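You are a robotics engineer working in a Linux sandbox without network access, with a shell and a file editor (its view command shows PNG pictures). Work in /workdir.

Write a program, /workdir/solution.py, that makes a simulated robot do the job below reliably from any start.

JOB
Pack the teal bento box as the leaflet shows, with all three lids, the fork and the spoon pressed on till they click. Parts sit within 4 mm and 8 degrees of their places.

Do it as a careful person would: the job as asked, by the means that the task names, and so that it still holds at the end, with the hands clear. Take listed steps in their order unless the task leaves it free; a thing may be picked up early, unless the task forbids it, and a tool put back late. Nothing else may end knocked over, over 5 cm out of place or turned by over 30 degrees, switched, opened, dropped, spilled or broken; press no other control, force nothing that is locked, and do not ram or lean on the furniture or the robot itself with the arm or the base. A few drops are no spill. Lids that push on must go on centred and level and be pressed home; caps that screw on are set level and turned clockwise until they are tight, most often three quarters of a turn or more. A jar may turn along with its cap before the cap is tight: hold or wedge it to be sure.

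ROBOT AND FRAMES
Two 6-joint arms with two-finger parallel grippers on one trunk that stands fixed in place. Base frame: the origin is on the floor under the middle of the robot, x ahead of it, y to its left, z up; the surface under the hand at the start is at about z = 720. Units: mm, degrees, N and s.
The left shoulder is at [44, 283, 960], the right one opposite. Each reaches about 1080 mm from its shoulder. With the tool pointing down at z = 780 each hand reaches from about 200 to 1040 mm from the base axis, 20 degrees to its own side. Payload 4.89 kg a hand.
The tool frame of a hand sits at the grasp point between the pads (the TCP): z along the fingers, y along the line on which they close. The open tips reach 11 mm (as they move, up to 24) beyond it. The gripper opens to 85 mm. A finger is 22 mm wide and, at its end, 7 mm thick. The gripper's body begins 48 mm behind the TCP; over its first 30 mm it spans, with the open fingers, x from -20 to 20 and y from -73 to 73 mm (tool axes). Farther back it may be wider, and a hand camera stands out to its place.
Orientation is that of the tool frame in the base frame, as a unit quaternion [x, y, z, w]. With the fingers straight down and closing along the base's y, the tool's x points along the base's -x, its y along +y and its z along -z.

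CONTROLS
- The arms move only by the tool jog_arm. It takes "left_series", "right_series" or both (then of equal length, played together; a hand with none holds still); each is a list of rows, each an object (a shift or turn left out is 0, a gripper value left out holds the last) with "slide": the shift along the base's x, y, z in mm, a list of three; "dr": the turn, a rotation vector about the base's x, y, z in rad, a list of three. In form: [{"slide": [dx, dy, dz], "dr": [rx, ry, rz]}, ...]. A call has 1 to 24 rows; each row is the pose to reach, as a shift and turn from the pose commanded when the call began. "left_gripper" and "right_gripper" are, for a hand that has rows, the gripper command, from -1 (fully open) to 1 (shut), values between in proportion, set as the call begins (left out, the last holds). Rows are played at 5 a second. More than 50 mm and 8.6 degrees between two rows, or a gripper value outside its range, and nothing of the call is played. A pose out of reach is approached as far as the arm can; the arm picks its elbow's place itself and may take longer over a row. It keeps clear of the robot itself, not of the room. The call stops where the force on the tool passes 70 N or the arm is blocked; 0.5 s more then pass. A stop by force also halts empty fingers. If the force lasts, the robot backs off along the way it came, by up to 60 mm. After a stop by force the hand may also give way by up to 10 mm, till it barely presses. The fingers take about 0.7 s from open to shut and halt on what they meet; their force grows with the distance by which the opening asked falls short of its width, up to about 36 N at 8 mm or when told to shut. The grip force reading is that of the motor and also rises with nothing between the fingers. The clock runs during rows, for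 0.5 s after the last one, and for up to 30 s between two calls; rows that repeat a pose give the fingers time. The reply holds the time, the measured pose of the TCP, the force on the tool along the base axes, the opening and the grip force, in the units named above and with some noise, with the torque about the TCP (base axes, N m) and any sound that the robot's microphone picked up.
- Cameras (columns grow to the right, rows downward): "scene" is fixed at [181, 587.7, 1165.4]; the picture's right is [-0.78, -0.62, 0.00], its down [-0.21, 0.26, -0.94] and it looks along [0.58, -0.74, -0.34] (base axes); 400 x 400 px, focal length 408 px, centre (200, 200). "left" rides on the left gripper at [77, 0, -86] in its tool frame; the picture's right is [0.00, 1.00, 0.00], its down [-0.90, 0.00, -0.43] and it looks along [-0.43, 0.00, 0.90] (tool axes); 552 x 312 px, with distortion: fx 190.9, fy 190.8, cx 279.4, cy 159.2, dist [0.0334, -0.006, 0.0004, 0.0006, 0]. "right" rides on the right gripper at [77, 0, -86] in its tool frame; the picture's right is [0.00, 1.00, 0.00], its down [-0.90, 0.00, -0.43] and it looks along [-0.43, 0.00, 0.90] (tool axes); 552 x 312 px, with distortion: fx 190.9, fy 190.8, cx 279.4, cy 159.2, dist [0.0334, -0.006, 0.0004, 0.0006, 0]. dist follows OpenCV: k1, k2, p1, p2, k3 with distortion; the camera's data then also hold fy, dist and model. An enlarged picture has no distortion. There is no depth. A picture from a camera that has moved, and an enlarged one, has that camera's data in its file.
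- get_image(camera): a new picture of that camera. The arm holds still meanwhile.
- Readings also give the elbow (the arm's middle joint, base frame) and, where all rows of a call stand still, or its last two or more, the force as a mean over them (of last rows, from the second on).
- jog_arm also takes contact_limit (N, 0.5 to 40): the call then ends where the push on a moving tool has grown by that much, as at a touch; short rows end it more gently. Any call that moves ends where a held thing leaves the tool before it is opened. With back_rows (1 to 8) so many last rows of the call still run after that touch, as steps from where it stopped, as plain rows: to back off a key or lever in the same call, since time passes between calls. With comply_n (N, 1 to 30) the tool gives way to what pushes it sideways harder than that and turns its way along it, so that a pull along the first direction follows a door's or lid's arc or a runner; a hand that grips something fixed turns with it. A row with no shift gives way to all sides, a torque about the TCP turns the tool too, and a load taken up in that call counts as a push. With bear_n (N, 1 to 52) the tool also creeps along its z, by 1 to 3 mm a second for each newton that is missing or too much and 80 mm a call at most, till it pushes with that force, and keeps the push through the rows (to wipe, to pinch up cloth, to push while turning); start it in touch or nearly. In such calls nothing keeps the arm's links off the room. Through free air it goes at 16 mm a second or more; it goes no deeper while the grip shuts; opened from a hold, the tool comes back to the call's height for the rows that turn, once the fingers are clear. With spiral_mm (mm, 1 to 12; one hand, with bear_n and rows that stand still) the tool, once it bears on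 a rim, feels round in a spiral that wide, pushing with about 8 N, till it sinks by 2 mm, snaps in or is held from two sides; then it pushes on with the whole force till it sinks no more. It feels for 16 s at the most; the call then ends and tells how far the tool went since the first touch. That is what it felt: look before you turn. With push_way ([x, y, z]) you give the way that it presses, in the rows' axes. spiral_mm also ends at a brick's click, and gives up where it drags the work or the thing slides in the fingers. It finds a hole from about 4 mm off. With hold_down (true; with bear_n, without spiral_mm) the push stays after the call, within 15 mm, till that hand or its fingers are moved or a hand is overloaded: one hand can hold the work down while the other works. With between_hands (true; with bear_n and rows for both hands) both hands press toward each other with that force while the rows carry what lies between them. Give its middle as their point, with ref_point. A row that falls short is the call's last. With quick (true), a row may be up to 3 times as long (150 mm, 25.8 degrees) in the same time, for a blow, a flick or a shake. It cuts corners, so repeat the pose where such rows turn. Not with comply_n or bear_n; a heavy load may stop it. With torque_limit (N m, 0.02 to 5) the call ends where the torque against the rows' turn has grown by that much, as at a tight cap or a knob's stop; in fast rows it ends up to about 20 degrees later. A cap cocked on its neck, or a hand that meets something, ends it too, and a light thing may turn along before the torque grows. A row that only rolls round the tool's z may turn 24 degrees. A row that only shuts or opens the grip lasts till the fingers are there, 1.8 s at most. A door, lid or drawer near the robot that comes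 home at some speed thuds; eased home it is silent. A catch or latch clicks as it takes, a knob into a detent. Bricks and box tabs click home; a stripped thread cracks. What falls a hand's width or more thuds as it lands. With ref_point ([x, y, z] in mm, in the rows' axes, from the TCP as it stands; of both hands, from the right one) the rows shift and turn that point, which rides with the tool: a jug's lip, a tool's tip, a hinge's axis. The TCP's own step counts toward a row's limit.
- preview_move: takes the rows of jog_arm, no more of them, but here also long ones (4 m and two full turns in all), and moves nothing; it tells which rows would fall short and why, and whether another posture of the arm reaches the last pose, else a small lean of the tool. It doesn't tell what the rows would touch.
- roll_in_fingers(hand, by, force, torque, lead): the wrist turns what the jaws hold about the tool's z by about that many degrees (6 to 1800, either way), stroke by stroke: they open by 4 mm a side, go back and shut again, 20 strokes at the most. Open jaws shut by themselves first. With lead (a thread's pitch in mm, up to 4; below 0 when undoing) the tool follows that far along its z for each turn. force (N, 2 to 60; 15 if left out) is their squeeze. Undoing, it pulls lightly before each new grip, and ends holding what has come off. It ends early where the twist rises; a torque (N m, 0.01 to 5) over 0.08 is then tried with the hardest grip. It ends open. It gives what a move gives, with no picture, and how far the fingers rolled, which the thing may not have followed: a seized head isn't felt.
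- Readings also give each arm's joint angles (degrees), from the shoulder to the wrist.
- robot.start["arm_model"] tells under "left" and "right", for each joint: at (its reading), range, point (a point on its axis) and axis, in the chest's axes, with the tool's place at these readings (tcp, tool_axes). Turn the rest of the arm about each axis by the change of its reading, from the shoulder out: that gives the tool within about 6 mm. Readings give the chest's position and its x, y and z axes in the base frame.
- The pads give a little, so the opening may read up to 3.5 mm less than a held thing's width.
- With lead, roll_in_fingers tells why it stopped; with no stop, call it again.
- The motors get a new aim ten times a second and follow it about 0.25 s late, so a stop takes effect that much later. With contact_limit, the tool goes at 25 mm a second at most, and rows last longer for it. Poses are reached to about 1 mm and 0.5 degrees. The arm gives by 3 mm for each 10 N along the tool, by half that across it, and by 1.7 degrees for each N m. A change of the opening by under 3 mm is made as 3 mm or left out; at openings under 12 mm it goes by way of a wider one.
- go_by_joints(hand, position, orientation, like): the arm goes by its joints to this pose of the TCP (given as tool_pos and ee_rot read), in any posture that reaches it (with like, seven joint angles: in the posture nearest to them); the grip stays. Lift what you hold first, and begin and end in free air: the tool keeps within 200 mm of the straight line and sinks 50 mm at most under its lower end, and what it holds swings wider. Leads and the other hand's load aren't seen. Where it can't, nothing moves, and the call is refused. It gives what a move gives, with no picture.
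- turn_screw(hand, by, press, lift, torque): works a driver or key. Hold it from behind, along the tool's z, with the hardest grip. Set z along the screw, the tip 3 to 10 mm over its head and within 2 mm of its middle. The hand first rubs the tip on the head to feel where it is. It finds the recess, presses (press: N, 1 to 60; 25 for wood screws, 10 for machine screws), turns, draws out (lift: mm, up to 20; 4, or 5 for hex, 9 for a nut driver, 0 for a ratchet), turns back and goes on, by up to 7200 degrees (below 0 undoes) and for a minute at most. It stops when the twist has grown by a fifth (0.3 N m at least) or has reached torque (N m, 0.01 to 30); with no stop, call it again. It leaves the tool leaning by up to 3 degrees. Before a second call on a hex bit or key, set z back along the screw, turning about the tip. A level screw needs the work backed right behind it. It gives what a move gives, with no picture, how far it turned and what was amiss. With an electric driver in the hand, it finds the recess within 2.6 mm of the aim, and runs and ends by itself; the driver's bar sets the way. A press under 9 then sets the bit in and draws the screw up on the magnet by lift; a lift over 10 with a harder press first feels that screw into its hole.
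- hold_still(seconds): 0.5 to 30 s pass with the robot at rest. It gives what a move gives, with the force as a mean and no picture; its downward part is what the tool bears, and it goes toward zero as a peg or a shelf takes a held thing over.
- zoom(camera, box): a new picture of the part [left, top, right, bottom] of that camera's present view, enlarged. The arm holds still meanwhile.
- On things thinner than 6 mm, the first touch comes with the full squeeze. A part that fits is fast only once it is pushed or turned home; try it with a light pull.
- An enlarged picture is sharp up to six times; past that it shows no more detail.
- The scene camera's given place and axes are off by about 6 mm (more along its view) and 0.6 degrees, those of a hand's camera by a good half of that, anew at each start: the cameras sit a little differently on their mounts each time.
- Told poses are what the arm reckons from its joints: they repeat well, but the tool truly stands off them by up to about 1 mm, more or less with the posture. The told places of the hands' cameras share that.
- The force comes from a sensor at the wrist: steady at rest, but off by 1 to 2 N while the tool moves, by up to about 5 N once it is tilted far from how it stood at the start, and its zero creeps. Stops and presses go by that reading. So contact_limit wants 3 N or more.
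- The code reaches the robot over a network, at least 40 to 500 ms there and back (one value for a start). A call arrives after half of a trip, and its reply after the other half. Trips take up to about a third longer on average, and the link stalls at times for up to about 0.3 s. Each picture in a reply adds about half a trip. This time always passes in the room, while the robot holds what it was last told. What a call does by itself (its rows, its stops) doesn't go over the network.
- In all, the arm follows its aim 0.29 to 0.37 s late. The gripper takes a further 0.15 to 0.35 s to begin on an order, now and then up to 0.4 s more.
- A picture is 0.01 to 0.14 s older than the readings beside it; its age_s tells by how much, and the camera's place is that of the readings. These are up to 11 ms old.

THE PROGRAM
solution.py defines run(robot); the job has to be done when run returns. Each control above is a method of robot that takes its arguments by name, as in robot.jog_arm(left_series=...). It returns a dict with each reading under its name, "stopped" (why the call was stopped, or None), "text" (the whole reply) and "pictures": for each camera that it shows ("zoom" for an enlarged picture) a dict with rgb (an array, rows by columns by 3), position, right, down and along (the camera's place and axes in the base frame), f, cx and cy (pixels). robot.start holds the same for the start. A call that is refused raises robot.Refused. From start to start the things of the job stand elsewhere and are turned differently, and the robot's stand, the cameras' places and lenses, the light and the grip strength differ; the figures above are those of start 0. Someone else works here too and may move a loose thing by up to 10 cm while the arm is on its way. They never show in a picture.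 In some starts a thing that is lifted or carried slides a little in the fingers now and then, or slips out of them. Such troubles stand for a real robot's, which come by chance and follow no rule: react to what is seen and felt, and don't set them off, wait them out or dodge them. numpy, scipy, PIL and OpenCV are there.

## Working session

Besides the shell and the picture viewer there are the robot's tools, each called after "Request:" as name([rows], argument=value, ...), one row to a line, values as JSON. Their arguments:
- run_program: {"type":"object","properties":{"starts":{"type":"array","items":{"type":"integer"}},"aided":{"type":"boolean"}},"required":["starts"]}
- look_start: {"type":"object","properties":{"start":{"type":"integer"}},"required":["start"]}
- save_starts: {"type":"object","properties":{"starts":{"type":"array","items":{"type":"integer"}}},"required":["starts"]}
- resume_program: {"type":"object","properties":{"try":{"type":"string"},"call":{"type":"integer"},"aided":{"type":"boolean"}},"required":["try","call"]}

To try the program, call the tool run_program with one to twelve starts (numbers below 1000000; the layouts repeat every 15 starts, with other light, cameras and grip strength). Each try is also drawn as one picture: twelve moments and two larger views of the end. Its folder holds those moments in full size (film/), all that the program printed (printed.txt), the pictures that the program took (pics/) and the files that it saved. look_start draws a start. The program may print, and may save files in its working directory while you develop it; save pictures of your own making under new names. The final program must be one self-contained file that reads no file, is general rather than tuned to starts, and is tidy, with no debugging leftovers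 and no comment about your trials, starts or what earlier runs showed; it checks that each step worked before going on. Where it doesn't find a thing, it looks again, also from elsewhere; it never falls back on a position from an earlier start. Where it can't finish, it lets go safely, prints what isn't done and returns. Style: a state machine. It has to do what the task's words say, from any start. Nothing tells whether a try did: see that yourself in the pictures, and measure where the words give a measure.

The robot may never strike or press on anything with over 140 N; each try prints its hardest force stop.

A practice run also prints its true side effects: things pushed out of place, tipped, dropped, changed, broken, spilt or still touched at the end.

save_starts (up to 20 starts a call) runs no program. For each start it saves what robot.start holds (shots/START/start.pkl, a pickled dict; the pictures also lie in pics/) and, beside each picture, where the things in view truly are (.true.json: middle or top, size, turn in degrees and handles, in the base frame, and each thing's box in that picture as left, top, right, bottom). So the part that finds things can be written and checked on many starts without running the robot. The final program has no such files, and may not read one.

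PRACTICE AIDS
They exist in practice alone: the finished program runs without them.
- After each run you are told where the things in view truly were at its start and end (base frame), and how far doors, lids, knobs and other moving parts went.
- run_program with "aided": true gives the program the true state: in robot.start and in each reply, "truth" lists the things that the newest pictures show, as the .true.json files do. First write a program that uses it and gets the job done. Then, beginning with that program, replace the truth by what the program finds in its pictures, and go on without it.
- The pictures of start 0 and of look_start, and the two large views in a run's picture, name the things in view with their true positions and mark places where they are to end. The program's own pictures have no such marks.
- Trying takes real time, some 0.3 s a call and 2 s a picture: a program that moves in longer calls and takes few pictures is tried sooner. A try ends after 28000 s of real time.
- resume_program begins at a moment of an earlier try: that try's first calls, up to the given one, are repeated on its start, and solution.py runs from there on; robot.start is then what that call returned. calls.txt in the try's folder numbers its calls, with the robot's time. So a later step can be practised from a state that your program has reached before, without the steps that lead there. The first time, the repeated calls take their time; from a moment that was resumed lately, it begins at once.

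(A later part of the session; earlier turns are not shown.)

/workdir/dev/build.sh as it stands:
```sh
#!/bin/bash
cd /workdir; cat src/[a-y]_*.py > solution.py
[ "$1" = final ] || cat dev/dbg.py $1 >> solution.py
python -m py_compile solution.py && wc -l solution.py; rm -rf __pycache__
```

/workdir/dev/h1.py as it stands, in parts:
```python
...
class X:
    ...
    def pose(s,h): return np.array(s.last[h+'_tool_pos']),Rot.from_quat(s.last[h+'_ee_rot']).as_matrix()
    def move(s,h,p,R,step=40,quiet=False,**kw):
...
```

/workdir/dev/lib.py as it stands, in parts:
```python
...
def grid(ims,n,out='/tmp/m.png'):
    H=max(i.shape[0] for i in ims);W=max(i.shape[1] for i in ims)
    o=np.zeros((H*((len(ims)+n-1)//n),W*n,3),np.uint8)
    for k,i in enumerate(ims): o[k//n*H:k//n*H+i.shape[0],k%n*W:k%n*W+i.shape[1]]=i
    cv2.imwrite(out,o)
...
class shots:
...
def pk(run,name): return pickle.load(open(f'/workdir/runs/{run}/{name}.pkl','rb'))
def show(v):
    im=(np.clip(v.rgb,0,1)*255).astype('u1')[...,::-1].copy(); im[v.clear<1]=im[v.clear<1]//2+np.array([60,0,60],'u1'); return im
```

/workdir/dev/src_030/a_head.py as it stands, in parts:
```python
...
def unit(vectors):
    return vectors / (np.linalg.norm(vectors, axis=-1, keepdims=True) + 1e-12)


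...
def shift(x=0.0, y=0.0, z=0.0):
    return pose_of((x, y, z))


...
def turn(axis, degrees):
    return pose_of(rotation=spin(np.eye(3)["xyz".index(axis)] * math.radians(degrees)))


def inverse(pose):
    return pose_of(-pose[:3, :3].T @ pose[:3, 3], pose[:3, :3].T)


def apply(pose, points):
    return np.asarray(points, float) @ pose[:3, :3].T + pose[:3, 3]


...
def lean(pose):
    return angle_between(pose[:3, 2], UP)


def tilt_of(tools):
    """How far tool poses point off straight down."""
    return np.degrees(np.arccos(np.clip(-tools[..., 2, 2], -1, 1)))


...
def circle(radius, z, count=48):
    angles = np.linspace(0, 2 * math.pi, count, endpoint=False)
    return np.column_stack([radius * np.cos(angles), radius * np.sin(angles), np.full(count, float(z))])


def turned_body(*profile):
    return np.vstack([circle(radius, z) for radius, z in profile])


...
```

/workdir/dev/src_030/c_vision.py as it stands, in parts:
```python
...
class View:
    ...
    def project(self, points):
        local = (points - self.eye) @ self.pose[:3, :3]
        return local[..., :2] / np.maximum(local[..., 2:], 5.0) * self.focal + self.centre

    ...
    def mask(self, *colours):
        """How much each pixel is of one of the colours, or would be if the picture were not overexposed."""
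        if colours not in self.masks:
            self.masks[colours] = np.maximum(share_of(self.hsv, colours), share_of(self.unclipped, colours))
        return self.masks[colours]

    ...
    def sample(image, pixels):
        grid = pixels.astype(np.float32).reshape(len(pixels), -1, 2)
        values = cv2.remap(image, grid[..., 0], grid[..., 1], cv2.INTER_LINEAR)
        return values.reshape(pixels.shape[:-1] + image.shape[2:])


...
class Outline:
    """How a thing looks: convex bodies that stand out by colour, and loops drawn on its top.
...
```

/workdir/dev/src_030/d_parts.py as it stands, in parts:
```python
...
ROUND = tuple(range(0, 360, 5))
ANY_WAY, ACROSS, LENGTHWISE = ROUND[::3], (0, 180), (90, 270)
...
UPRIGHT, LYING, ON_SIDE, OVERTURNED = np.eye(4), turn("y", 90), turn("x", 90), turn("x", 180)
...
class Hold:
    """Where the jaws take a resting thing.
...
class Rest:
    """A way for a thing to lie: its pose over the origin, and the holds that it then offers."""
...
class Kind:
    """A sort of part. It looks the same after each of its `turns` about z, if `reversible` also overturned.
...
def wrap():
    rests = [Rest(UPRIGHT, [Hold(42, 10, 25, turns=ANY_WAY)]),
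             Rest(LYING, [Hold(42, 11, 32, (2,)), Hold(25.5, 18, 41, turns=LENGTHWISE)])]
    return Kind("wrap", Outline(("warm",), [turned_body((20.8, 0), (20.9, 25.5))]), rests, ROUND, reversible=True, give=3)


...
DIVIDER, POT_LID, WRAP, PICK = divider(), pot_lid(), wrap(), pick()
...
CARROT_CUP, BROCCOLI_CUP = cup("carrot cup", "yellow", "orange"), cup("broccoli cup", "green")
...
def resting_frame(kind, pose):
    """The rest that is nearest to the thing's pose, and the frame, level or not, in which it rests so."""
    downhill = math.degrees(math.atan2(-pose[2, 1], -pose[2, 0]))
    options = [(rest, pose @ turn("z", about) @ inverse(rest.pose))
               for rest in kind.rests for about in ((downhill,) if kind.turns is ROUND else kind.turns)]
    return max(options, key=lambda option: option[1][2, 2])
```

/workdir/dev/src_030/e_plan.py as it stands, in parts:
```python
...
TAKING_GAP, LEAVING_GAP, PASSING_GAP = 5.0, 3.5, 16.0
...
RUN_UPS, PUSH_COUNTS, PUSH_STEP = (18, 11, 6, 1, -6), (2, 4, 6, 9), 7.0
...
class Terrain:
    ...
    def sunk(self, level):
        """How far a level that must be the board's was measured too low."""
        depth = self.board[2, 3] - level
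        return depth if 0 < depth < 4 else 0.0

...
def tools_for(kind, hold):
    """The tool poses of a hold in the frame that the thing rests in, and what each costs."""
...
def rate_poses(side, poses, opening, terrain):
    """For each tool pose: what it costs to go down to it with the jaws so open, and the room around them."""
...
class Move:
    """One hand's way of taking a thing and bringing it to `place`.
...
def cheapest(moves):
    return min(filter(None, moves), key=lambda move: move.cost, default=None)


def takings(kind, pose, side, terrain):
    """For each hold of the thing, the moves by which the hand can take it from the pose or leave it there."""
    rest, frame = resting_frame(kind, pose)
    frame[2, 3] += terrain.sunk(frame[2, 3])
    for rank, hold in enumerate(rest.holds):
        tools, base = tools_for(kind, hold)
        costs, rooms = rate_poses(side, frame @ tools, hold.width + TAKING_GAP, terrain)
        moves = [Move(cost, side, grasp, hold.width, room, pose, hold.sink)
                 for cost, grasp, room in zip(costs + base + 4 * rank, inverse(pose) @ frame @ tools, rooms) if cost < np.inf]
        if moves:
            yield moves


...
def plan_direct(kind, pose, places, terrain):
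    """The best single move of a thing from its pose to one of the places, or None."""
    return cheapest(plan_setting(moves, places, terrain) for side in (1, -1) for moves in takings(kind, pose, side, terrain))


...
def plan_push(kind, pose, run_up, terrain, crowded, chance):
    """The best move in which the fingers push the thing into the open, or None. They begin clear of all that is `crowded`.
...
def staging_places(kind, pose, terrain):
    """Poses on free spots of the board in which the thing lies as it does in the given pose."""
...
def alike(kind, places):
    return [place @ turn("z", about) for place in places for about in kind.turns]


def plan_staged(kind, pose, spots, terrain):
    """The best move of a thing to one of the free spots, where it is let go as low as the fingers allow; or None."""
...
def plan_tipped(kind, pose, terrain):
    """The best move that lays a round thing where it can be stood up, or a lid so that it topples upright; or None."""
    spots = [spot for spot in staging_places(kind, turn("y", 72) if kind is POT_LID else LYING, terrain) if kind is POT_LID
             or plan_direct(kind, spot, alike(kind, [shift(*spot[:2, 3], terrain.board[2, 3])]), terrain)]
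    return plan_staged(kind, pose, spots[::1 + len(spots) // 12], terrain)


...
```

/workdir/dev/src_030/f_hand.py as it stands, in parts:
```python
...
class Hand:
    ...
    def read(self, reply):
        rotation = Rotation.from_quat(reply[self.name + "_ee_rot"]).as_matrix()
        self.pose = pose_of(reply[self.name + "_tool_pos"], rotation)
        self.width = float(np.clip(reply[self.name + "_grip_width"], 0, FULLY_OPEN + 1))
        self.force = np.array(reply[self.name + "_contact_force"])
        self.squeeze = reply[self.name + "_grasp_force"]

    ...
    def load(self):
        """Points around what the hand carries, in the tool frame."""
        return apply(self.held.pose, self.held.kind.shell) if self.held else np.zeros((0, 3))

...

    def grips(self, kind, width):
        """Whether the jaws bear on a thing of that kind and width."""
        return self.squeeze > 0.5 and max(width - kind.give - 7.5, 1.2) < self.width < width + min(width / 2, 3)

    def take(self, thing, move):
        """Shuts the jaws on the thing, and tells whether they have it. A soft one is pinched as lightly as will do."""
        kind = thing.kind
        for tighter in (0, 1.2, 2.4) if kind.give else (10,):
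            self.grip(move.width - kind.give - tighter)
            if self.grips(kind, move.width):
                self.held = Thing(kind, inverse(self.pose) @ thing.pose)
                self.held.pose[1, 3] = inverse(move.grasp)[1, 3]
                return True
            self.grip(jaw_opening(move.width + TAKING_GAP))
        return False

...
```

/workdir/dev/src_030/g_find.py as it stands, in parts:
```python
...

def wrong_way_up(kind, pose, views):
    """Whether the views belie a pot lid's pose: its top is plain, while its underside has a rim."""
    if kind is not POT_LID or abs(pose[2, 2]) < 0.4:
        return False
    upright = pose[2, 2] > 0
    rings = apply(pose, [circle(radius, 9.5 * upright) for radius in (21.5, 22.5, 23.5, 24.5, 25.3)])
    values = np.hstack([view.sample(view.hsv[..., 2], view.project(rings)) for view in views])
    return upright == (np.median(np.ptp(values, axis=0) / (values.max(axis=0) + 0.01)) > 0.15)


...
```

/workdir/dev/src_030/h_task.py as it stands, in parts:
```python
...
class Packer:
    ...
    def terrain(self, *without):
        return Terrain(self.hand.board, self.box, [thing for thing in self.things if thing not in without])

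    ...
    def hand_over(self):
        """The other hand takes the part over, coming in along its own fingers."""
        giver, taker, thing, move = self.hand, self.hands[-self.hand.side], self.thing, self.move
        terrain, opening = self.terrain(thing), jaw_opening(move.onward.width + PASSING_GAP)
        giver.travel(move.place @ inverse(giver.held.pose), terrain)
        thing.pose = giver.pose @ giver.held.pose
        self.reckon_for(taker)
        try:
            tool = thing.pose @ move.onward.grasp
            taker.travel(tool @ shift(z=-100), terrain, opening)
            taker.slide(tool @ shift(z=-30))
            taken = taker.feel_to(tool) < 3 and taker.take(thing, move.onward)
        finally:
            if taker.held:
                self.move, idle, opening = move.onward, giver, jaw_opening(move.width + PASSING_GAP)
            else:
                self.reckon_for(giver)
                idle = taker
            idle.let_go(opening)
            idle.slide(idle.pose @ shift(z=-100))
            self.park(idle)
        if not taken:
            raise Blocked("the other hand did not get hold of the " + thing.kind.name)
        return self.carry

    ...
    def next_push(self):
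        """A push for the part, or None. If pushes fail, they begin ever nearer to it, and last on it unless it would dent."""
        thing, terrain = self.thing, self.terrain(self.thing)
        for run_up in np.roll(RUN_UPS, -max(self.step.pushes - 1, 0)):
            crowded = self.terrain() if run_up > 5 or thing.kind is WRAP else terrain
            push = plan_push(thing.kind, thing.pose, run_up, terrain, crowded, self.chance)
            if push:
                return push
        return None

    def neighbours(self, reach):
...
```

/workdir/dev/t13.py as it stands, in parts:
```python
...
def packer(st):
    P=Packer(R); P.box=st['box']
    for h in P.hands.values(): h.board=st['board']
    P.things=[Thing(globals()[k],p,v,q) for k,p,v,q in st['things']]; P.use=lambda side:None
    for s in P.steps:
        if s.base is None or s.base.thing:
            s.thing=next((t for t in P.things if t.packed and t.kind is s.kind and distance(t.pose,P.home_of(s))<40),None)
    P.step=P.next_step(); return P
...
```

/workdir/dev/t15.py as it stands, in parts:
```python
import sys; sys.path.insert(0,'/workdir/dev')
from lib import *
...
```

```bash
cd /workdir && python - <<'E'
import sys; sys.path.insert(0,'/workdir/dev'); from ed import *
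sub('src/d_parts.py','''             Rest(LYING, [Hold(42, 11, 32, (2,)), Hold(25.5, 18, 41, turns=LENGTHWISE)])]
    return Kind("wrap", Outline(("warm",), [turned_body((20.8, 0), (20.9, 25.5))]), rests, ROUND, reversible=True, give=3)''',
'''             Rest(LYING, [Hold(42, 11, 32, (2,)), Hold(25.5, 18, 41, turns=LENGTHWISE)]),
             Rest(OVERTURNED, [Hold(42, 10, 25, turns=ANY_WAY)])]
    return Kind("wrap", Outline(("warm",), [turned_body((20.8, 0), (20.9, 25.5))]), rests, ROUND, give=3)''')
sub('src/g_find.py','''def wrong_way_up(kind, pose, views):
    """Whether the views belie a pot lid's pose: its top is plain, while its underside has a rim."""
    if kind is not POT_LID or abs(pose[2, 2]) < 0.4:
''','''def pinwheel_on_top(pose, views):
    """How plainly the views show green filling on a wrap's top and none on its underside; below 0 the reverse."""
    votes = 0.0
    for view, (z, outward) in product(views, ((25.5, 1), (0, -1))):
        face = apply(pose, np.vstack([circle(radius, z) for radius in np.arange(5, 16, 0.8)]))
        facing = outward * pose[:3, 2] @ unit(view.eye - face.mean(axis=0))
        pixels = view.project(face)
        seen = view.sample(view.clear, pixels) * view.sample(view.mask("warm"), pixels)
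        green = view.sample(view.mask("lime", "green"), pixels)
        votes += outward * max(facing - 0.1, 0) * min(np.mean(seen * (green - 0.07)), 0.07)
    return votes


def wrong_way_up(kind, pose, views):
    """Whether the views belie the pose of a wrap, or of a pot lid: its top is plain, while its underside has a rim."""
    if kind is WRAP:
        return pinwheel_on_top(pose, views) < 0
    if kind is not POT_LID or abs(pose[2, 2]) < 0.4:
''')
sub('src/f_hand.py','''    def grips(self, kind, width):
        """Whether the jaws bear on a thing of that kind and width."""
        return self.squeeze > 0.5 and max(width - kind.give - 7.5, 1.2) < self.width < width + min(width / 2, 3)

    def take(self, thing, move):
        """Shuts the jaws on the thing, and tells whether they have it. A soft one is pinched as lightly as will do."""
''','''    def grips(self, kind, width, slack=0.0):
        """Whether the jaws bear on a thing of that kind and width."""
        return self.squeeze > 0.5 and max(width - kind.give - 7.5, 1.2) < self.width < width + min(width / 2, 3) + slack

    def take(self, thing, move, slack=0.0):
        """Shuts the jaws on the thing, and tells whether they have it. A soft one is pinched as lightly as will do.

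        One that cannot turn square to the pads may keep them apart by some `slack`.
        """
''')
sub('src/f_hand.py','if self.grips(kind, move.width):','if self.grips(kind, move.width, slack):')
sub('src/h_task.py','taker.take(thing, move.onward)','taker.take(thing, move.onward, 3.5)')
sub('src/h_task.py','''        thing, terrain = self.thing, self.terrain(self.thing)
        for run_up in np.roll(RUN_UPS, -max(self.step.pushes - 1, 0)):
            crowded = self.terrain() if run_up > 5 or thing.kind is WRAP else terrain
            push = plan_push(thing.kind, thing.pose, run_up, terrain, crowded, self.chance)
            if push:
                return push
        return None
''','''        thing, terrain, best = self.thing, self.terrain(self.thing), None
        for run_up in np.roll(RUN_UPS, -max(self.step.pushes - 1, 0)):
            crowded = self.terrain() if run_up > 5 or thing.kind is WRAP else terrain
            best = cheapest([best, plan_push(thing.kind, thing.pose, run_up, terrain, crowded, self.chance)])
            if best and best.cost < np.inf:
                break
        return best
''')
sub('src/e_plan.py','''    frame[2, 3] += terrain.sunk(frame[2, 3])
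    for rank, hold in enumerate(rest.holds):
        tools, base = tools_for(kind, hold)
        costs, rooms = rate_poses(side, frame @ tools, hold.width + TAKING_GAP, terrain)
        moves = [Move(cost, side, grasp, hold.width, room, pose, hold.sink)
                 for cost, grasp, room in zip(costs + base + 4 * rank, inverse(pose) @ frame @ tools, rooms) if cost < np.inf]
''','''    frames = [frame]
    if kind is DIVIDER and rest.pose[2, 2] < 0.5 and abs(frame[2, 1]) > 0.17:
        frames.append(under_slanting(kind, pose, frame))
    for (makeshift, frame), (rank, hold) in product(enumerate(frames), enumerate(rest.holds)):
        tools, base = tools_for(kind, hold)
        tools = shift(z=terrain.sunk(frame[2, 3])) @ frame @ tools
        costs, rooms = rate_poses(side, tools, hold.width + TAKING_GAP, terrain)
        moves = [Move(cost + 4 * rank + 12 * makeshift, side, grasp, hold.width, room, pose, hold.sink)
                 for cost, grasp, room in zip(costs + base, inverse(pose) @ tools, rooms) if cost < np.inf]
''')
sub('src/e_plan.py','''def takings(kind, pose, side, terrain):''','''def under_slanting(kind, pose, frame):
    """The frame of a thing that rests on one long edge, rolled level and set under it."""
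    level = frame @ turn("x", -math.degrees(math.atan2(frame[2, 1], frame[2, 2])))
    points = apply(inverse(level) @ pose, kind.points)
    return level @ shift(0, points[:, 1].mean(), points[:, 2].min())


def takings(kind, pose, side, terrain):''')
E
cat > dev/t16.py <<'E'
import sys; sys.path.insert(0,'/workdir/dev')
from lib import *
# pinwheel votes at sight/examine fits
out=[]
for d in sorted(sum((glob.glob('/workdir/runs/'+p) for p in sys.argv[1:]),[])):
    run=d.split('/')[-1]
    try: F=pk(run,'fits'); V=shots(run)
    except Exception as e: continue
    G={}
    for n,f in enumerate(F):
        if f['kind']=='WRAP' and f['state'] in('sight','examine') and f['match']>G.get(tuple(f['views']),(0,0.6))[1]: G[tuple(f['views'])]=(n,f['match'])
    for vs,(n,m) in G.items():
        f=F[n]; views=[V[i] for i in vs]; p=f['pose']; vote=pinwheel_on_top(p,views)
        T=[t for t in views[-1].truth or [] if 'wrap' in t['name'] and np.linalg.norm(t['centre']-apply(p,WRAP.middle))<10]
        if f['state']=='sight' and lean(p)<30 and (not T or T[0]['tilt']<30): out.append((vote,run,n)); continue
        if lean(p)>30 or not T or T[0]['tilt']>30 or vote<0.1: print(run,n,f['state'],'m %.2f lean %.0f'%(m,lean(p)),'true',T and T[0]['tilt'],'vote %.3f'%vote)
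out.sort(); print(len(out),[(round(v,3),r,n) for v,r,n in out[:5]])
E
time python dev/t16.py '02[5-9]_*' '030_*' | cut -c1-300
```

```text
025_start206 347 examine m 0.99 lean 90 true 90 vote -0.003
026_start211 509 examine m 1.00 lean 10 true 170 vote -0.223
027_start216 338 examine m 0.92 lean 9 true 170 vote -0.223
029_start224 223 examine m 0.99 lean 0 true [] vote 0.226
029_start227 182 examine m 0.87 lean 0 true [] vote 0.227
029_start229 251 examine m 0.90 lean 1 true [] vote 0.227
029_start230 217 examine m 0.92 lean 1 true [] vote 0.227
030_start202 563 examine m 1.00 lean 0 true 180 vote -0.229
030_start222 143 examine m 0.87 lean 1 true 0 vote 0.054
030_start223 802 examine m 0.99 lean 0 true 180 vote -0.228
030_start223 837 examine m 0.99 lean 1 true 180 vote -0.228
030_start223 867 examine m 1.00 lean 1 true 180 vote -0.228
030_start223 893 examine m 1.00 lean 1 true 180 vote -0.228
030_start223 923 examine m 1.00 lean 1 true 180 vote -0.227
030_start223 955 examine m 1.00 lean 1 true 180 vote -0.228
030_start238 520 examine m 0.99 lean 90 true 90 vote 0.011
030_start238 559 sight m 0.93 lean 90 true 90 vote 0.020
030_start238 606 examine m 0.92 lean 0 true 180 vote -0.226
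030_start240 435 examine m 0.99 lean 90 true 90 vote 0.005
030_start240 469 sight m 1.00 lean 91 true 90 vote 0.084
030_start242 544 examine m 0.83 lean 90 true 90 vote -0.019
124 [(np.float64(0.063), '028_start221', 335), (np.float64(0.068), '025_start206', 318), (np.float64(0.072), '030_start236', 538), (np.float64(0.073), '028_start221', 291), (np.float64(0.075), '025_start200', 379)]
real	0m14.580s
user	0m11.454s
sys	0m2.330s
```

```bash
cd /workdir && python - <<'E'
import sys; sys.path.insert(0,'/workdir/dev')
from lib import *
ims=[]
for run,n in (('025_start206',347),('030_start238',520),('030_start240',435),('030_start242',544)):
    f=pk(run,'fits')[n]; V=shots(run)
    for i in f['views']:
        v=V[i]; im=show(v); p=f['pose']
        for z,c in ((25.5,(0,0,255)),(0,(255,0,0))):
            for u in v.project(apply(p,circle(15,z))): cv2.circle(im,tuple(int(round(a)) for a in u),0,c,1)
        c=v.project(apply(p,WRAP.middle)).astype(int); im=cv2.copyMakeBorder(im,80,80,80,80,0)[c[1]:c[1]+160,c[0]:c[0]+160]; im=cv2.resize(im,None,fx=1.6,fy=1.6)
        cv2.putText(im,'%.4f'%pinwheel_on_top(p,[v]),(3,14),0,.5,(0,0,255),1); ims.append(im)
grid(ims,4)
E
```

```text
(no output)
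```

View /tmp/m.png

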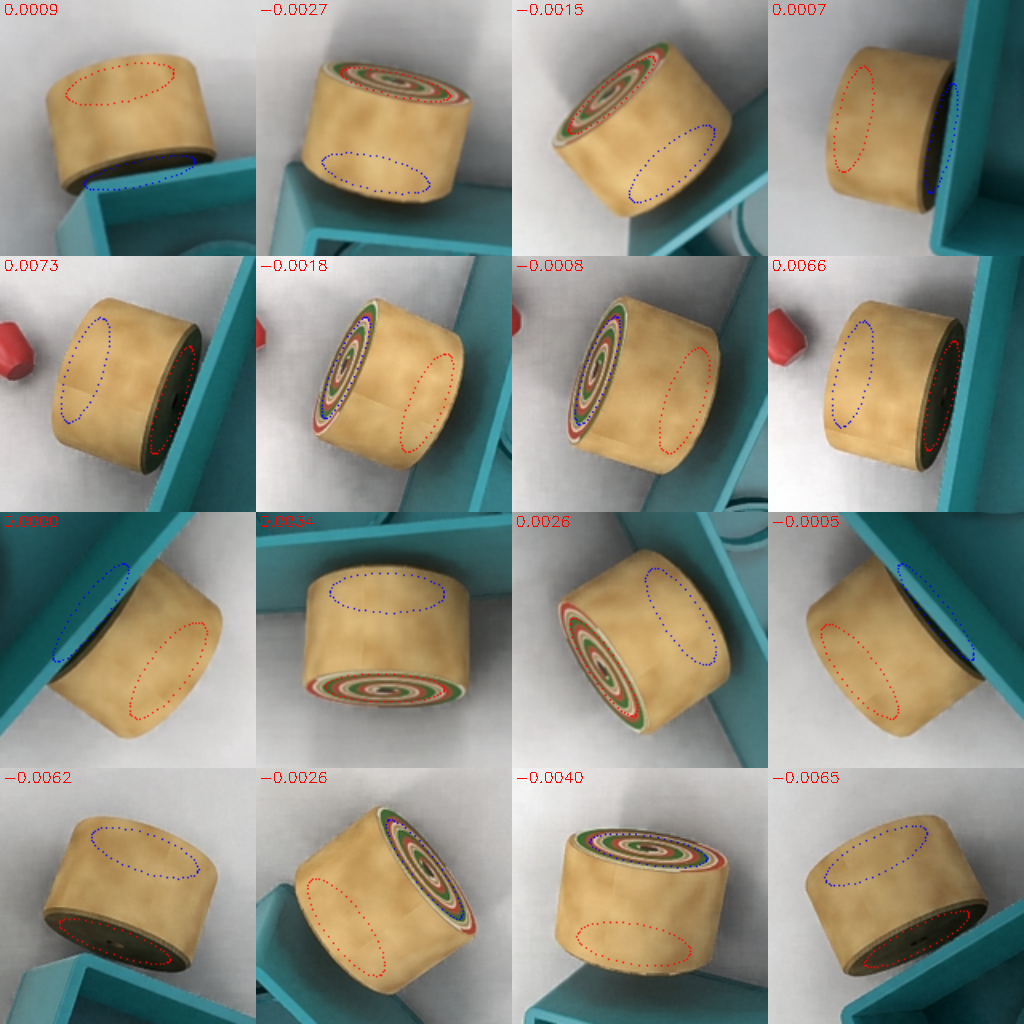

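```bash
cd /workdir && python - <<'E'
import sys; sys.path.insert(0,'/workdir/dev'); from ed import *
cut('src/g_find.py','def pinwheel_on_top','def wrong_way_up','''def pinwheel_on_top(pose, views):
    """How plainly the views show red and green stripes on a wrap's top and none on its underside; below 0 the reverse."""
    votes = 0.0
    for view, (z, outward) in product(views, ((25.5, 1), (0, -1))):
        face = apply(pose, np.vstack([circle(radius, z) for radius in np.arange(5, 16, 0.8)]))
        facing = outward * pose[:3, 2] @ unit(view.eye - face.mean(axis=0))
        pixels = view.project(face)
        seen = (view.sample(view.clear, pixels) > 0.99) & (view.sample(view.mask("warm"), pixels) > 0.3)
        if facing > 0.1 and seen.mean() > 0.3:
            red, green, _ = view.sample(view.rgb, pixels)[seen].T
            stripes = np.ptp(np.percentile((red - green) / (red + green + 0.2), (15, 85)))
            votes += outward * facing * seen.mean() * (min(stripes, 0.16) - 0.08)
    return votes


''')
E
python - <<'E'
import sys; sys.path.insert(0,'/workdir/dev')
from lib import *
for run,n in (('025_start206',347),('030_start238',520),('030_start240',435),('030_start242',544),('030_start223',802)):
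    f=pk(run,'fits')[n]; V=shots(run); print(run,['%.4f'%pinwheel_on_top(f['pose'],[V[i]]) for i in f['views']])
E
python dev/t16.py '02[5-9]_*' '030_*' | grep -v "true 180\|true \[\] vote 0.2\|true 0 vote 0.[12]" | cut -c1-300
```

```text
025_start206 ['0.0034', '0.0016', '0.0032', '0.0000']
030_start238 ['-0.0036', '-0.0084', '-0.0113', '-0.0087']
030_start240 ['0.0000', '0.0104', '0.0136', '0.0000']
030_start242 ['-0.0115', '-0.0141', '-0.0170', '-0.0121']
030_start223 ['-0.0624', '-0.0621', '-0.0615', '-0.0620']
025_start206 347 examine m 0.99 lean 90 true 90 vote 0.008
026_start211 509 examine m 1.00 lean 10 true 170 vote -0.241
027_start216 338 examine m 0.92 lean 9 true 170 vote -0.241
030_start238 520 examine m 0.99 lean 90 true 90 vote -0.032
030_start238 559 sight m 0.93 lean 90 true 90 vote -0.004
030_start240 435 examine m 0.99 lean 90 true 90 vote 0.024
030_start240 469 sight m 1.00 lean 91 true 90 vote 0.112
030_start242 544 examine m 0.83 lean 90 true 90 vote -0.055
124 [(np.float64(0.088), '028_start221', 335), (np.float64(0.089), '025_start206', 318), (np.float64(0.099), '030_start236', 538), (np.float64(0.099), '028_start221', 291), (np.float64(0.102), '025_start200', 379)]
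```

```bash
cd /workdir && python - <<'E'
import sys; sys.path.insert(0,'/workdir/dev'); from ed import *
sub('src/g_find.py','(min(stripes, 0.16) - 0.08)','(min(stripes, 0.12) - 0.06)')
E
for r in 030_start202 030_start238 030_start242 030_start240; do echo $r $(grep -B1 "examined wrap" runs/$r/log.txt | grep -o "search#[0-9]*"); done
(python dev/t13.py 030_start239:1 030_start239:5 030_start239:10 030_start239:11 | cut -c1-330) & python dev/t13.py 030_start223:10 030_start223:11| cut -c1-430; wait
```

```text
030_start202 search#5
030_start238 search#6 search#7 search#8
030_start242 search#5 search#6 search#7 search#8
030_start240 search#5 search#6
  follow broccoli cup [-0.   -0.02  0.  ]
030_start239:1 divider e0.7 lean 53/56 m0.99 0s divide PASS c23 w36 r14.0 t16/29 | OK
  follow broccoli cup [-0.01  0.    0.  ]
030_start239:5 divider e1.2 lean 58/62 m0.98 0s divide PASS c23 w36 r14.0 t0/29 | OK
  follow broccoli cup [-0. -0.  0.]
030_start239:10 divider e0.6 lean 51/55 m0.99 1s divide PASS c24 w36 r14.0 t16/30 | OK
  follow broccoli cup [ 0. -0.  0.]
030_start239:11 divider e0.5 lean 59/62 m1.00 1s divide PASS c24 w36 r14.0 t0/30 | OK
030_start223:10 wrap e0.4 lean 180/180 m0.99 53s push [18.  0.] -> [14.  0.] 0deg c3 t8 | wrap staged(180) c5 w42 r5.2 t0/0 | push [  0. -25.] -> [ -3. -12.] -11deg c1 t8 | push [ -9. -16.] -> [ -4. -12.] 8deg c1 t14 | push [-14.  -4.] -> [-14.  -2.] -5deg c1 t14 | push [-38.  37.] -> [-29.  30.] -2deg c1 t8 | pick staged(90) c21 w35 r3.2 t8/2
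030_start223:11 wrap e0.3 lean 180/180 m0.99 14s survey
```

```bash
cd /workdir && cat > /tmp/a.py <<'E'
import sys; sys.path.insert(0,'/workdir/dev')
from t13 import *
for run in ('030_start223','030_start202','030_start238','030_start239'):
    st=pk(run,'states')[1]; P=packer(st); T=P.terrain()
    for kind in (WRAP,CARROT_CUP):
        spots=staging_places(kind,OVERTURNED,T)
        out=[]
        for s in spots:
            m=plan_tipped(kind,s,T); out.append('%s %s'%(s[:2,3].round(), m and 'c%.0f'%m.cost))
        print(run,kind.name,' | '.join(out),flush=True)
E
time python /tmp/a.py
```

```text
030_start223 wrap [ 867. -300.] None | [625. 252.] None | [721. 120.] None | [865. 132.] None | [ 627. -516.] None | [625.  96.] None
030_start223 carrot cup [ 869. -297.] c11 | [652.  98.] c11 | [868. 135.] c11 | [ 630. -514.] c11 | [ 713. -297.] c11 | [640. 242.] c11
030_start202 wrap [858.  97.] None | [ 751. -515.] None | [942. 133.] None | [ 799. -299.] None | [726.  97.] None | [750. -11.] None
030_start202 carrot cup [849.  99.] c11 | [ 778. -513.] c11 | [945. 136.] c12 | [ 801. -297.] c11 | [801. 207.] c12 | [741.  -9.] c12
030_start238 wrap [ 866. -300.] None | [627. 253.] None | [723. 121.] None | [867. 132.] None | [ 638. -515.] None | [627.  97.] None
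030_start238 carrot cup [ 869. -297.] c11 | [629.  99.] c11 | [725. 123.] c11 | [869. 135.] c11 | [ 713. -297.] c11 | [ 640. -513.] c11
030_start239 wrap [ 639. -365.] None | [867. 295.] None | [ 699. -149.] None | [675. -29.] None | [675. 151.] None | [699. 403.] None
030_start239 carrot cup [870. 321.] c12 | [ 701. -147.] c11 | [ 641. -363.] c11 | [665. -27.] c11 | [678. 153.] c11 | [654. 273.] c11
real	0m56.903s
user	1m6.744s
sys	0m2.706s
```

```bash
cd /workdir && cat > /tmp/a.py <<'E'
import sys; sys.path.insert(0,'/workdir/dev')
from t13 import *
st=pk('030_start223','states')[1]; P=packer(st); T=P.terrain()
for kind in (WRAP,CARROT_CUP):
    s=staging_places(kind,OVERTURNED,T)[2]
    spots=staging_places(kind,LYING,T)
    ok=[sp for sp in spots if plan_direct(kind,sp,alike(kind,[shift(*sp[:2,3],T.board[2,3])]),T)]
    print(kind.name,len(spots),len(ok),[bool(plan_staged(kind,s,[sp],T)) for sp in ok[:8]])
    for sp in spots[:24:5]:
        for hold in kind.rests[1].holds[:1]:
            tools,_=tools_for(kind,hold); fr=resting_frame(kind,sp)[1]; c,r=rate_poses(1,fr@tools,hold.width+5,T); print('  ',sp[:2,3].round(),sorted(set(tilt_of((fr@tools)[c<np.inf]).round())))
E
time python /tmp/a.py
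```

```text
wrap 24 0 []
   [853. 132.] [np.float64(0.0), np.float64(8.0), np.float64(16.0), np.float64(24.0), np.float64(32.0), np.float64(40.0), np.float64(48.0)]
   [844.  99.] [np.float64(0.0), np.float64(8.0), np.float64(16.0), np.float64(24.0), np.float64(32.0), np.float64(40.0), np.float64(48.0), np.float64(56.0)]
   [862. 111.] [np.float64(0.0), np.float64(8.0), np.float64(16.0), np.float64(24.0), np.float64(32.0)]
   [ 876. -291.] []
   [625. 264.] [np.float64(0.0), np.float64(8.0), np.float64(16.0), np.float64(24.0), np.float64(32.0), np.float64(40.0), np.float64(48.0), np.float64(56.0)]
carrot cup 24 17 [True, True, True, True, True, False, True, True]
   [ 851. -297.] []
   [639.  74.] [np.float64(0.0), np.float64(8.0), np.float64(16.0), np.float64(24.0), np.float64(32.0), np.float64(40.0), np.float64(48.0), np.float64(56.0)]
   [677.  86.] [np.float64(0.0), np.float64(8.0), np.float64(16.0), np.float64(24.0), np.float64(32.0), np.float64(40.0), np.float64(48.0)]
   [773. 111.] [np.float64(0.0), np.float64(8.0), np.float64(16.0), np.float64(24.0), np.float64(32.0), np.float64(40.0), np.float64(48.0), np.float64(56.0)]
   [ 630. -496.] []
real	0m2.880s
user	0m3.430s
sys	0m0.180s
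```

```bash
cd /workdir && python - <<'E'
import sys; sys.path.insert(0,'/workdir/dev'); from ed import *
sub('src/d_parts.py','Hold(42, 11, 32, (2,))','Hold(42, 11, 32, (2, 5))')
E
python /tmp/a.py | grep -v "^  "; (python dev/t13.py 030_start202:5 030_start238:6 030_start238:7 030_start238:8 | cut -c1-330) & python dev/t13.py 030_start223:10 030_start242:6 030_start240:5 030_start240:6| cut -c1-430; wait
```

```text
wrap 24 17 [True, True, True, True, True, True, False, False]
carrot cup 24 17 [True, True, True, True, True, False, True, True]
030_start202:5 wrap e0.6 lean 180/180 m1.00 4s wrap staged(90) c16 w42 r2.8 t40/51 | wrap staged(0) c17 w42 r14.0 t48/42 | wrap c4 w42 r14.0 t0/0 | OK
030_start223:10 wrap e0.4 lean 180/180 m0.99 19s push [18.  0.] -> [14.  0.] 0deg c3 t8 | wrap staged(90) c14 w42 r3.8 t40/50 | wrap staged(0) c16 w42 r14.0 t48/42 | wrap c4 w42 r14.0 t0/0 | OKTraceback (most recent call last):
  File "/workdir/dev/t13.py", line 38, in <module>
    P.things=[t for t in P.things if not t.vague and (t.kind is not kind or np.linalg.norm(t.middle-T['centre'])>30)]+[Thing(kind,r.pose)]; P.inspected=True; P.thing=P.things[-1]
                                                                                                                                  ^^^^^^
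AttributeError: 'NoneType' object has no attribute 'pose'
Traceback (most recent call last):
  File "/workdir/dev/t13.py", line 38, in <module>
    P.things=[t for t in P.things if not t.vague and (t.kind is not kind or np.linalg.norm(t.middle-T['centre'])>30)]+[Thing(kind,r.pose)]; P.inspected=True; P.thing=P.things[-1]
                                                                                                                                  ^^^^^^
AttributeError: 'NoneType' object has no attribute 'pose'
```

```bash
cd /workdir && for r in 030_start238 030_start242 030_start240; do grep -B1 "examined wrap" runs/$r/log.txt | grep -v "^--" | paste - - | tr -s ' ' | cut -c1-200; done; sed -n 1,30p dev/t11.py
```

```text
 562 search#6 [177, 178, 179, 180] None	 562 examined wrap survey [ 880.1 -610.1 749.9] lean 0 TRUE green bento lid [822.0, -467.0, 746.0] 0 83.0
 588 search#7 [189, 190, 191, 192] m 0.98 fit#522	 588 examined wrap judge [812.1 4.3 750.4] lean 90 TRUE pinwheel wrap [813.0, 5.0, 749.0] 90 179.0
 688 search#8 [219, 220, 221, 222] m 0.92 fit#606	 688 examined wrap judge [650.5 25.8 742.2] lean 0 TRUE pinwheel wrap [651.0, 26.0, 742.0] 180 61.0
 491 search#5 [157, 158, 159, 160] m 0.87 fit#434	 491 examined wrap judge [611.6 295.1 741.9] lean 0 TRUE pinwheel wrap [611.0, 295.0, 742.0] 0 -7.0
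 560 search#6 [181, 182, 183, 184] None	 560 examined wrap survey [1010.6 -299.2 733.4] lean 1 TRUE green bento lid [848.0, -373.0, 746.0] 0 95.0
 589 search#7 [193, 194, 195, 196] None	 589 examined wrap survey [1008.7 -295.5 734.2] lean 2 TRUE green bento lid [848.0, -373.0, 746.0] 0 95.0
 615 search#8 [205, 206, 207, 208] m 0.81 fit#531	 615 examined wrap judge [735.3 107.8 748.3] lean 90 TRUE pinwheel wrap [735.0, 108.0, 749.0] 90 -1.0
 547 search#5 [171, 172, 173, 174] m 0.98 fit#438	 547 examined wrap judge [806.8 -48.7 748.7] lean 90 TRUE pinwheel wrap [807.0, -49.0, 749.0] 90 0.0
 633 search#6 [198, 199, 200, 201] m 0.84 fit#536	 633 examined wrap judge [626.6 84.8 741.6] lean 0 TRUE pinwheel wrap [627.0, 84.0, 742.0] 0 142.0
import sys,time; sys.path.insert(0,'/workdir/dev')
from lib import *
NAMES=dict(DIVIDER='divider',PEPPER_POT='pepper',TOFU_POT='tofu',POT_LID='pot lid',CARROT_CUP='carrot',BROCCOLI_CUP='broccoli',WRAP='wrap',PICK='pick',BIG_LID='bento lid',ICE_PACK='ice',FORK='fork',SPOON='spoon')
def case(run,i,V=None):
    s=pk(run,'searches')[i]; V=V or shots(run); kind=globals()[s['kind']]
    others=[Thing(globals()[k],p) for k,p in s['others']]; raw=[V[n] for n in s['views']]
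    T=[t for v in raw for t in (v.truth or []) if NAMES[s['kind']] in t['name'] and 'centre' in t]
    T=min(T,key=lambda t:np.linalg.norm(np.array(t['centre'])-s['spot']),default=None)
    return s,kind,others,raw,T
def cases(pat):
    for d in sorted(glob.glob('/workdir/runs/'+pat)):
        run=d.split('/')[-1]; V=shots(run); seen=[]
        for i in range(len(pk(run,'searches'))):
            s,kind,others,raw,T=case(run,i,V)
            if T is None or any(k==s['kind'] and np.linalg.norm(np.array(T['centre'])-c)<3 for k,c in seen): continue
            seen.append((s['kind'],np.array(T['centre']))); yield run,i,s,kind,others,raw,T
if __name__=='__main__':
    n=0
    for pat in sys.argv[1:]:
      for run,i,s,kind,others,raw,T in cases(pat):
        views=[without_lookalikes(v,kind,others,True) for v in raw]; t=time.time(); n+=1
        r=search_pose(kind,s['spot'],views,Terrain(s['board'],s['box'],others),s['levels'],s['hints'])
        if r is None: print(run,i,s['kind'],'NONE',T['centre'],T['tilt']); continue
        e=np.linalg.norm(apply(r.pose,kind.middle)-T['centre']); dl=abs(lean(r.pose)-T['tilt'])
        if kind.reversible: dl=min(dl,abs(180-lean(r.pose)-T['tilt']))
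        if e>3.5 or dl>8 or r.match<0.45: print(run,i,s['kind'],'err %.1f lean %.0f true %.0f m %.2f'%(e,lean(r.pose),T['tilt'],r.match),T['centre'])
    print(n,'cases')
```

```bash
cd /workdir && (python dev/t13.py 030_start238:7 030_start238:8 026_start211:5 2>&1 | cut -c1-330|grep -v "^ ") & cd /workdir; python dev/t13.py 030_start242:8 030_start240:5 030_start240:6| cut -c1-430; wait
```

```text
030_start242:8 wrap e0.8 lean 90/90 m0.81 2s wrap staged(0) c17 w42 r12.1 t40/50 | wrap c4 w42 r14.0 t0/0 | OK
030_start240:5 wrap e0.4 lean 90/90 m0.98 1s wrap c4 w42 r14.0 t2/0 | OK
030_start240:6 wrap e0.9 lean 0/0 m0.84 0s wrap c4 w42 r14.0 t0/0 | OK
030_start238:7 wrap e1.8 lean 90/90 m0.98 1s wrap c5 w42 r14.0 t6/8 | OK
030_start238:8 wrap e0.6 lean 180/180 m0.89 8s wrap staged(90) c11 w42 r14.0 t48/42 | wrap staged(0) c16 w42 r14.0 t48/42 | wrap c4 w42 r14.0 t0/0 | OK
026_start211:5 divider e1.3 lean 90/90 m0.90 1s divide PASS c13 w36 r14.0 t8/45 | OK
```

```bash
cd /workdir && python - <<'E'
import glob,re,collections
C=collections.Counter()
for f in sorted(glob.glob('runs/02[5-8]_*/log.txt')+glob.glob('runs/030_*/log.txt')):
    seen=set()
    for l in open(f):
        m=re.search(r'examined (.*?) judge \[.*?\] lean (\d+) TRUE (.*?) \[(.*?)\] (\d+)',l)
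        if m and m[1].split()[-1] in m[3]:
            a,b=int(m[2]),int(m[5]); k=(m[1],m[4])
            if k in seen: continue
            seen.add(k)
            C[m[1],'ok' if abs(a-b)<25 else 'flip' if abs(180-a-b)<25 else 'bad', 'over' if b>135 else 'side' if b>45 else 'up']+=1
            if abs(a-b)>=25 and m[1] in('fork','spoon','ice pack','big lid'): print(f[5:17],m[1],a,b)
for k in sorted(C): print(k,C[k],end='; ')
E
```

```text
026_start207 big lid 165 15
026_start207 big lid 167 13
026_start207 big lid 167 13
026_start207 big lid 168 12
026_start207 big lid 168 12
028_start218 spoon 164 18
('big lid', 'flip', 'up') 5; ('big lid', 'ok', 'up') 7; ('broccoli cup', 'bad', 'side') 1; ('broccoli cup', 'ok', 'over') 1; ('broccoli cup', 'ok', 'side') 4; ('broccoli cup', 'ok', 'up') 16; ('carrot cup', 'ok', 'over') 4; ('carrot cup', 'ok', 'side') 13; ('carrot cup', 'ok', 'up') 15; ('divider', 'flip', 'over') 2; ('divider', 'flip', 'side') 1; ('divider', 'ok', 'side') 74; ('divider', 'ok', 'up') 39; ('fork', 'ok', 'side') 8; ('fork', 'ok', 'up') 8; ('ice pack', 'ok', 'up') 20; ('pepper pot', 'ok', 'over') 6; ('pepper pot', 'ok', 'side') 4; ('pepper pot', 'ok', 'up') 12; ('pick', 'ok', 'over') 1; ('pick', 'ok', 'side') 47; ('pick', 'ok', 'up') 7; ('pot lid', 'flip', 'over') 3; ('pot lid', 'ok', 'over') 3; ('pot lid', 'ok', 'side') 4; ('pot lid', 'ok', 'up') 26; ('spoon', 'flip', 'up') 1; ('spoon', 'ok', 'over') 2; ('spoon', 'ok', 'side') 6; ('spoon', 'ok', 'up') 20; ('tofu pot', 'ok', 'over') 1; ('tofu pot', 'ok', 'side') 4; ('tofu pot', 'ok', 'up') 16; ('wrap', 'flip', 'over') 6; ('wrap', 'ok', 'side') 4; ('wrap', 'ok', 'up') 30; 
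```

```bash
cd /workdir && cat > dev/tilts.py <<'E'
import sys,glob,pickle
for d in sorted(sum((glob.glob('/workdir/runs/'+p) for p in sys.argv[1:]),[])):
    try: S=pickle.load(open(d+'/shots.pkl','rb'))
    except Exception: continue
    if 'is packed' not in open(d+'/printed.txt').read(): continue
    T=[t for s in S[-4:] for t in s['truth'] or [] if 'tilt' in t]
    print(d.split('/')[-1],len({(t['name'],tuple(t['centre'])) for t in T}),sorted({(t['name'],t['tilt']) for t in T if t['tilt']>3}))
E
python dev/tilts.py '028_*' '030_*' '027_*'; grep -A14 "examined spoon judge.*lean 164" runs/028_start218/log.txt | cut -c1-170
```

```text
028_start207 16 [('green box divider', 180)]
028_start210 16 []
028_start212 16 []
028_start218 16 []
028_start219 16 []
028_start220 16 []
028_start221 16 []
030_start202 16 [('pinwheel wrap', 180)]
030_start209 16 [('green box divider', 180)]
030_start217 16 []
030_start222 16 []
030_start236 16 []
030_start237 16 []
030_start238 16 [('green box divider', 180), ('pinwheel wrap', 180)]
030_start240 16 []
030_start241 16 []
030_start242 16 [('green box divider', 180)]
 879   examined spoon judge [ 708.8 -106.9  739.9] lean 164 TRUE pink lunch spoon [710.0, -107.0, 735.0] 18 -91.0
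 879   judged spoon [ 77.9 -51.7 164.8] False -> choose
 879 inspect
 889      fit#740 BIG_LID [278, 279, 280, 281] m 0.63 sh 0.90 [797.2 -30.5 771.9] lean 0.0 d [ 0.4  0.3 -0. ] rot [-0.  0. -0.]
 889   box [ 0.5 -0.8  0. ] rot [ 0.  -0.   0.2]
 889   undone ['spoon']
 889   judged spoon [ 78.3 -51.7 164.8] False -> choose
 889 make_room
 889   SLIDE L cost 4.6 way [24.5  0.8 -0. ] at [ 0.   0.  38.8]
 889   -> slide_box spoon
 889 slide_box
 891      l {'contact_limit': 6} [797.7 -30.2 810.9] F [-0.1  0.   0.1] w 20.8 0.1 
 893      l {'contact_limit': 20} [821.4 -29.5 811. ] F [-4.7  0.   1.3] w 12.0 41.2 
 895 inspect
 903      fit#744 BIG_LID [282, 283, 284, 285] m 0.63 sh 0.90 [821.  -29.7 771.9] lean 0.0 d [ 0.5 -0.2 -0. ] rot [-0.   0.  -0.4]
```

```bash
cd /workdir && python - <<'E'
import sys; sys.path.insert(0,'/workdir/dev')
from lib import *
ims=[]
for run in ('030_start209','030_start238'):
    F=pk(run,'fits'); V=shots(run); done=0
    for f in F:
        if f['kind']=='DIVIDER' and f['state']=='carry' and abs((inverse(V[f['views'][0]].tool)@f['pose'])[1,1])<0.5 and not done:
            v=V[f['views'][0]]; ims.append(cv2.resize((np.clip(v.rgb,0,1)*255).astype('u1')[...,::-1],None,fx=1.5,fy=1.5,interpolation=cv2.INTER_CUBIC)); done=1
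V=shots('030_start202')
for n in (42,43): ims.append(cv2.resize((np.clip(V[n].rgb,0,1)*255).astype('u1')[...,::-1],None,fx=1.5,fy=1.5,interpolation=cv2.INTER_CUBIC))
grid(ims,2)
E
```

```text
(no output)
```

View /tmp/m.png

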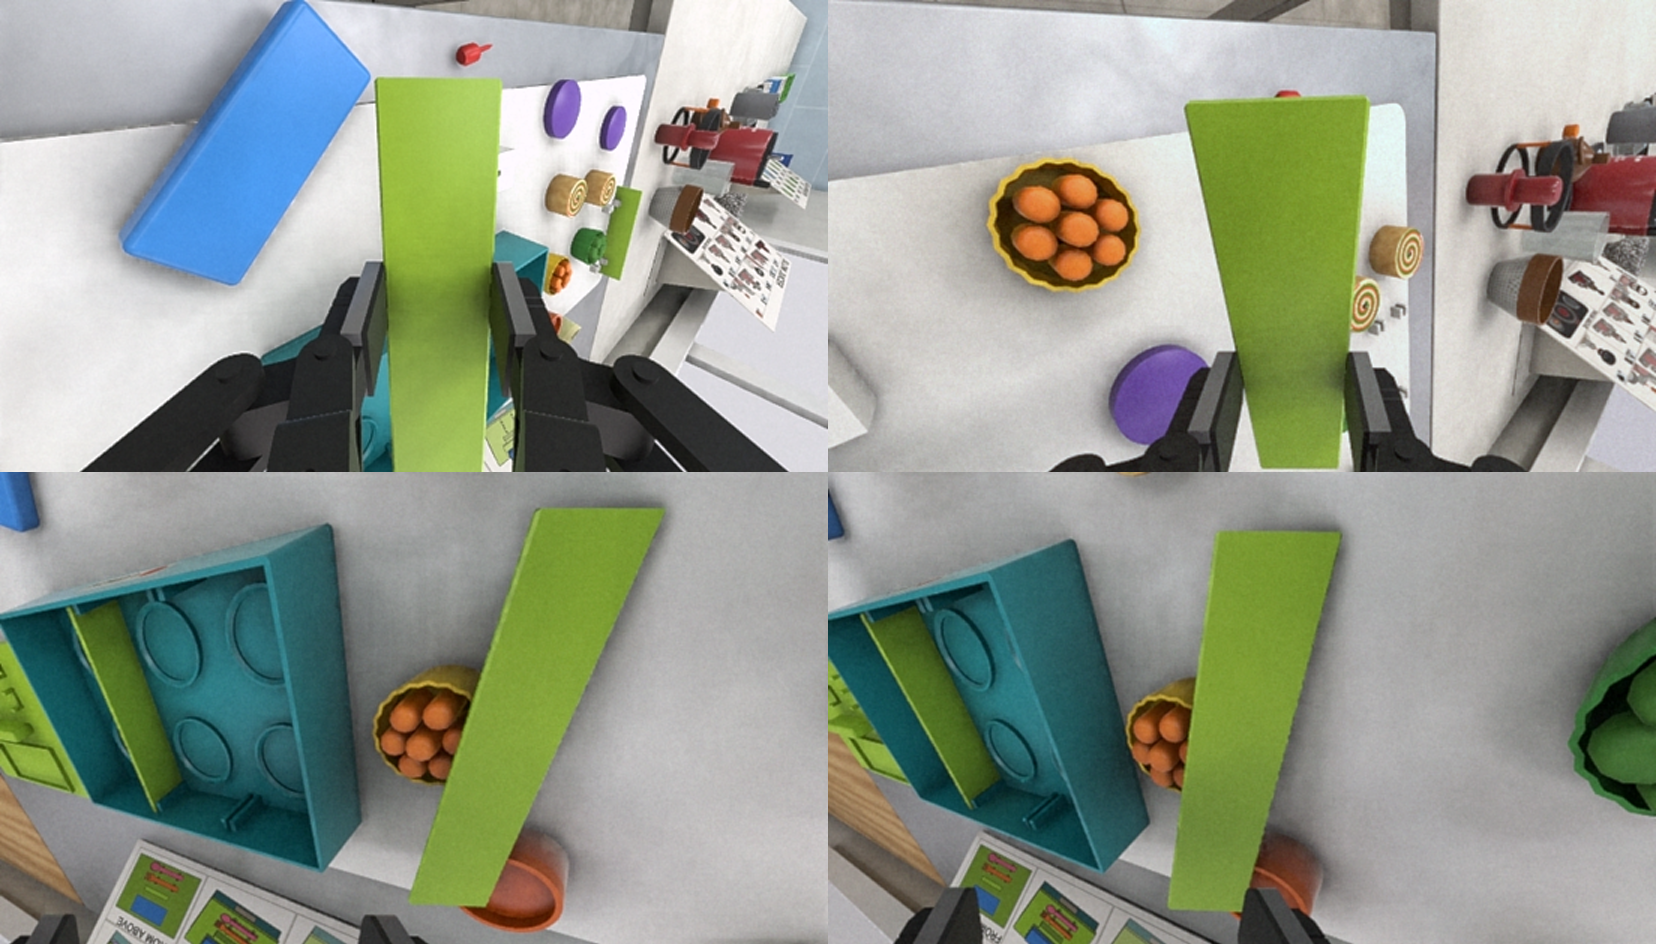

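```bash
cd /workdir; dev/build.sh dev/x_stop.py; cat dev/x_stop.py; python dev/t1.py 0 7 2>&1 | tail -4 | cut -c1-200
```

```text
2535 solution.py
def _stop(self,name):
    return self.troubles>=12 or (self.step is not None and self.step.tries>=9) or self.robot.n>1100
_S['stop']=_stop
0 [ 797. -180.] 43s divid:R5/24/14.0 divid:L4/16/14.0 peppe:R7/16/4.2 tofu :L11/16/2.3 pot l:R9/0/2.3 pot l:R10/0/2.3 carro:R5/0/4.2 brocc:R6/0/4.2 wrap:R4/0/6.6 wrap:R4/0/6.6 pick:L20s/0/14.0 pick:R2
7 [ 897. -130.] 29s divid:L10/32/14.0 divid:L6/24/14.0 peppe:R13/32/3.5 tofu :L10s/24/14.0 pot l:R9/8/2.1 pot l:R10/8/2.1 carro:R9/16/2.9 brocc:R12/24/2.8 wrap:R6/16/5.0 wrap:L6/8/4.8 pick:R16/34/13.7
```

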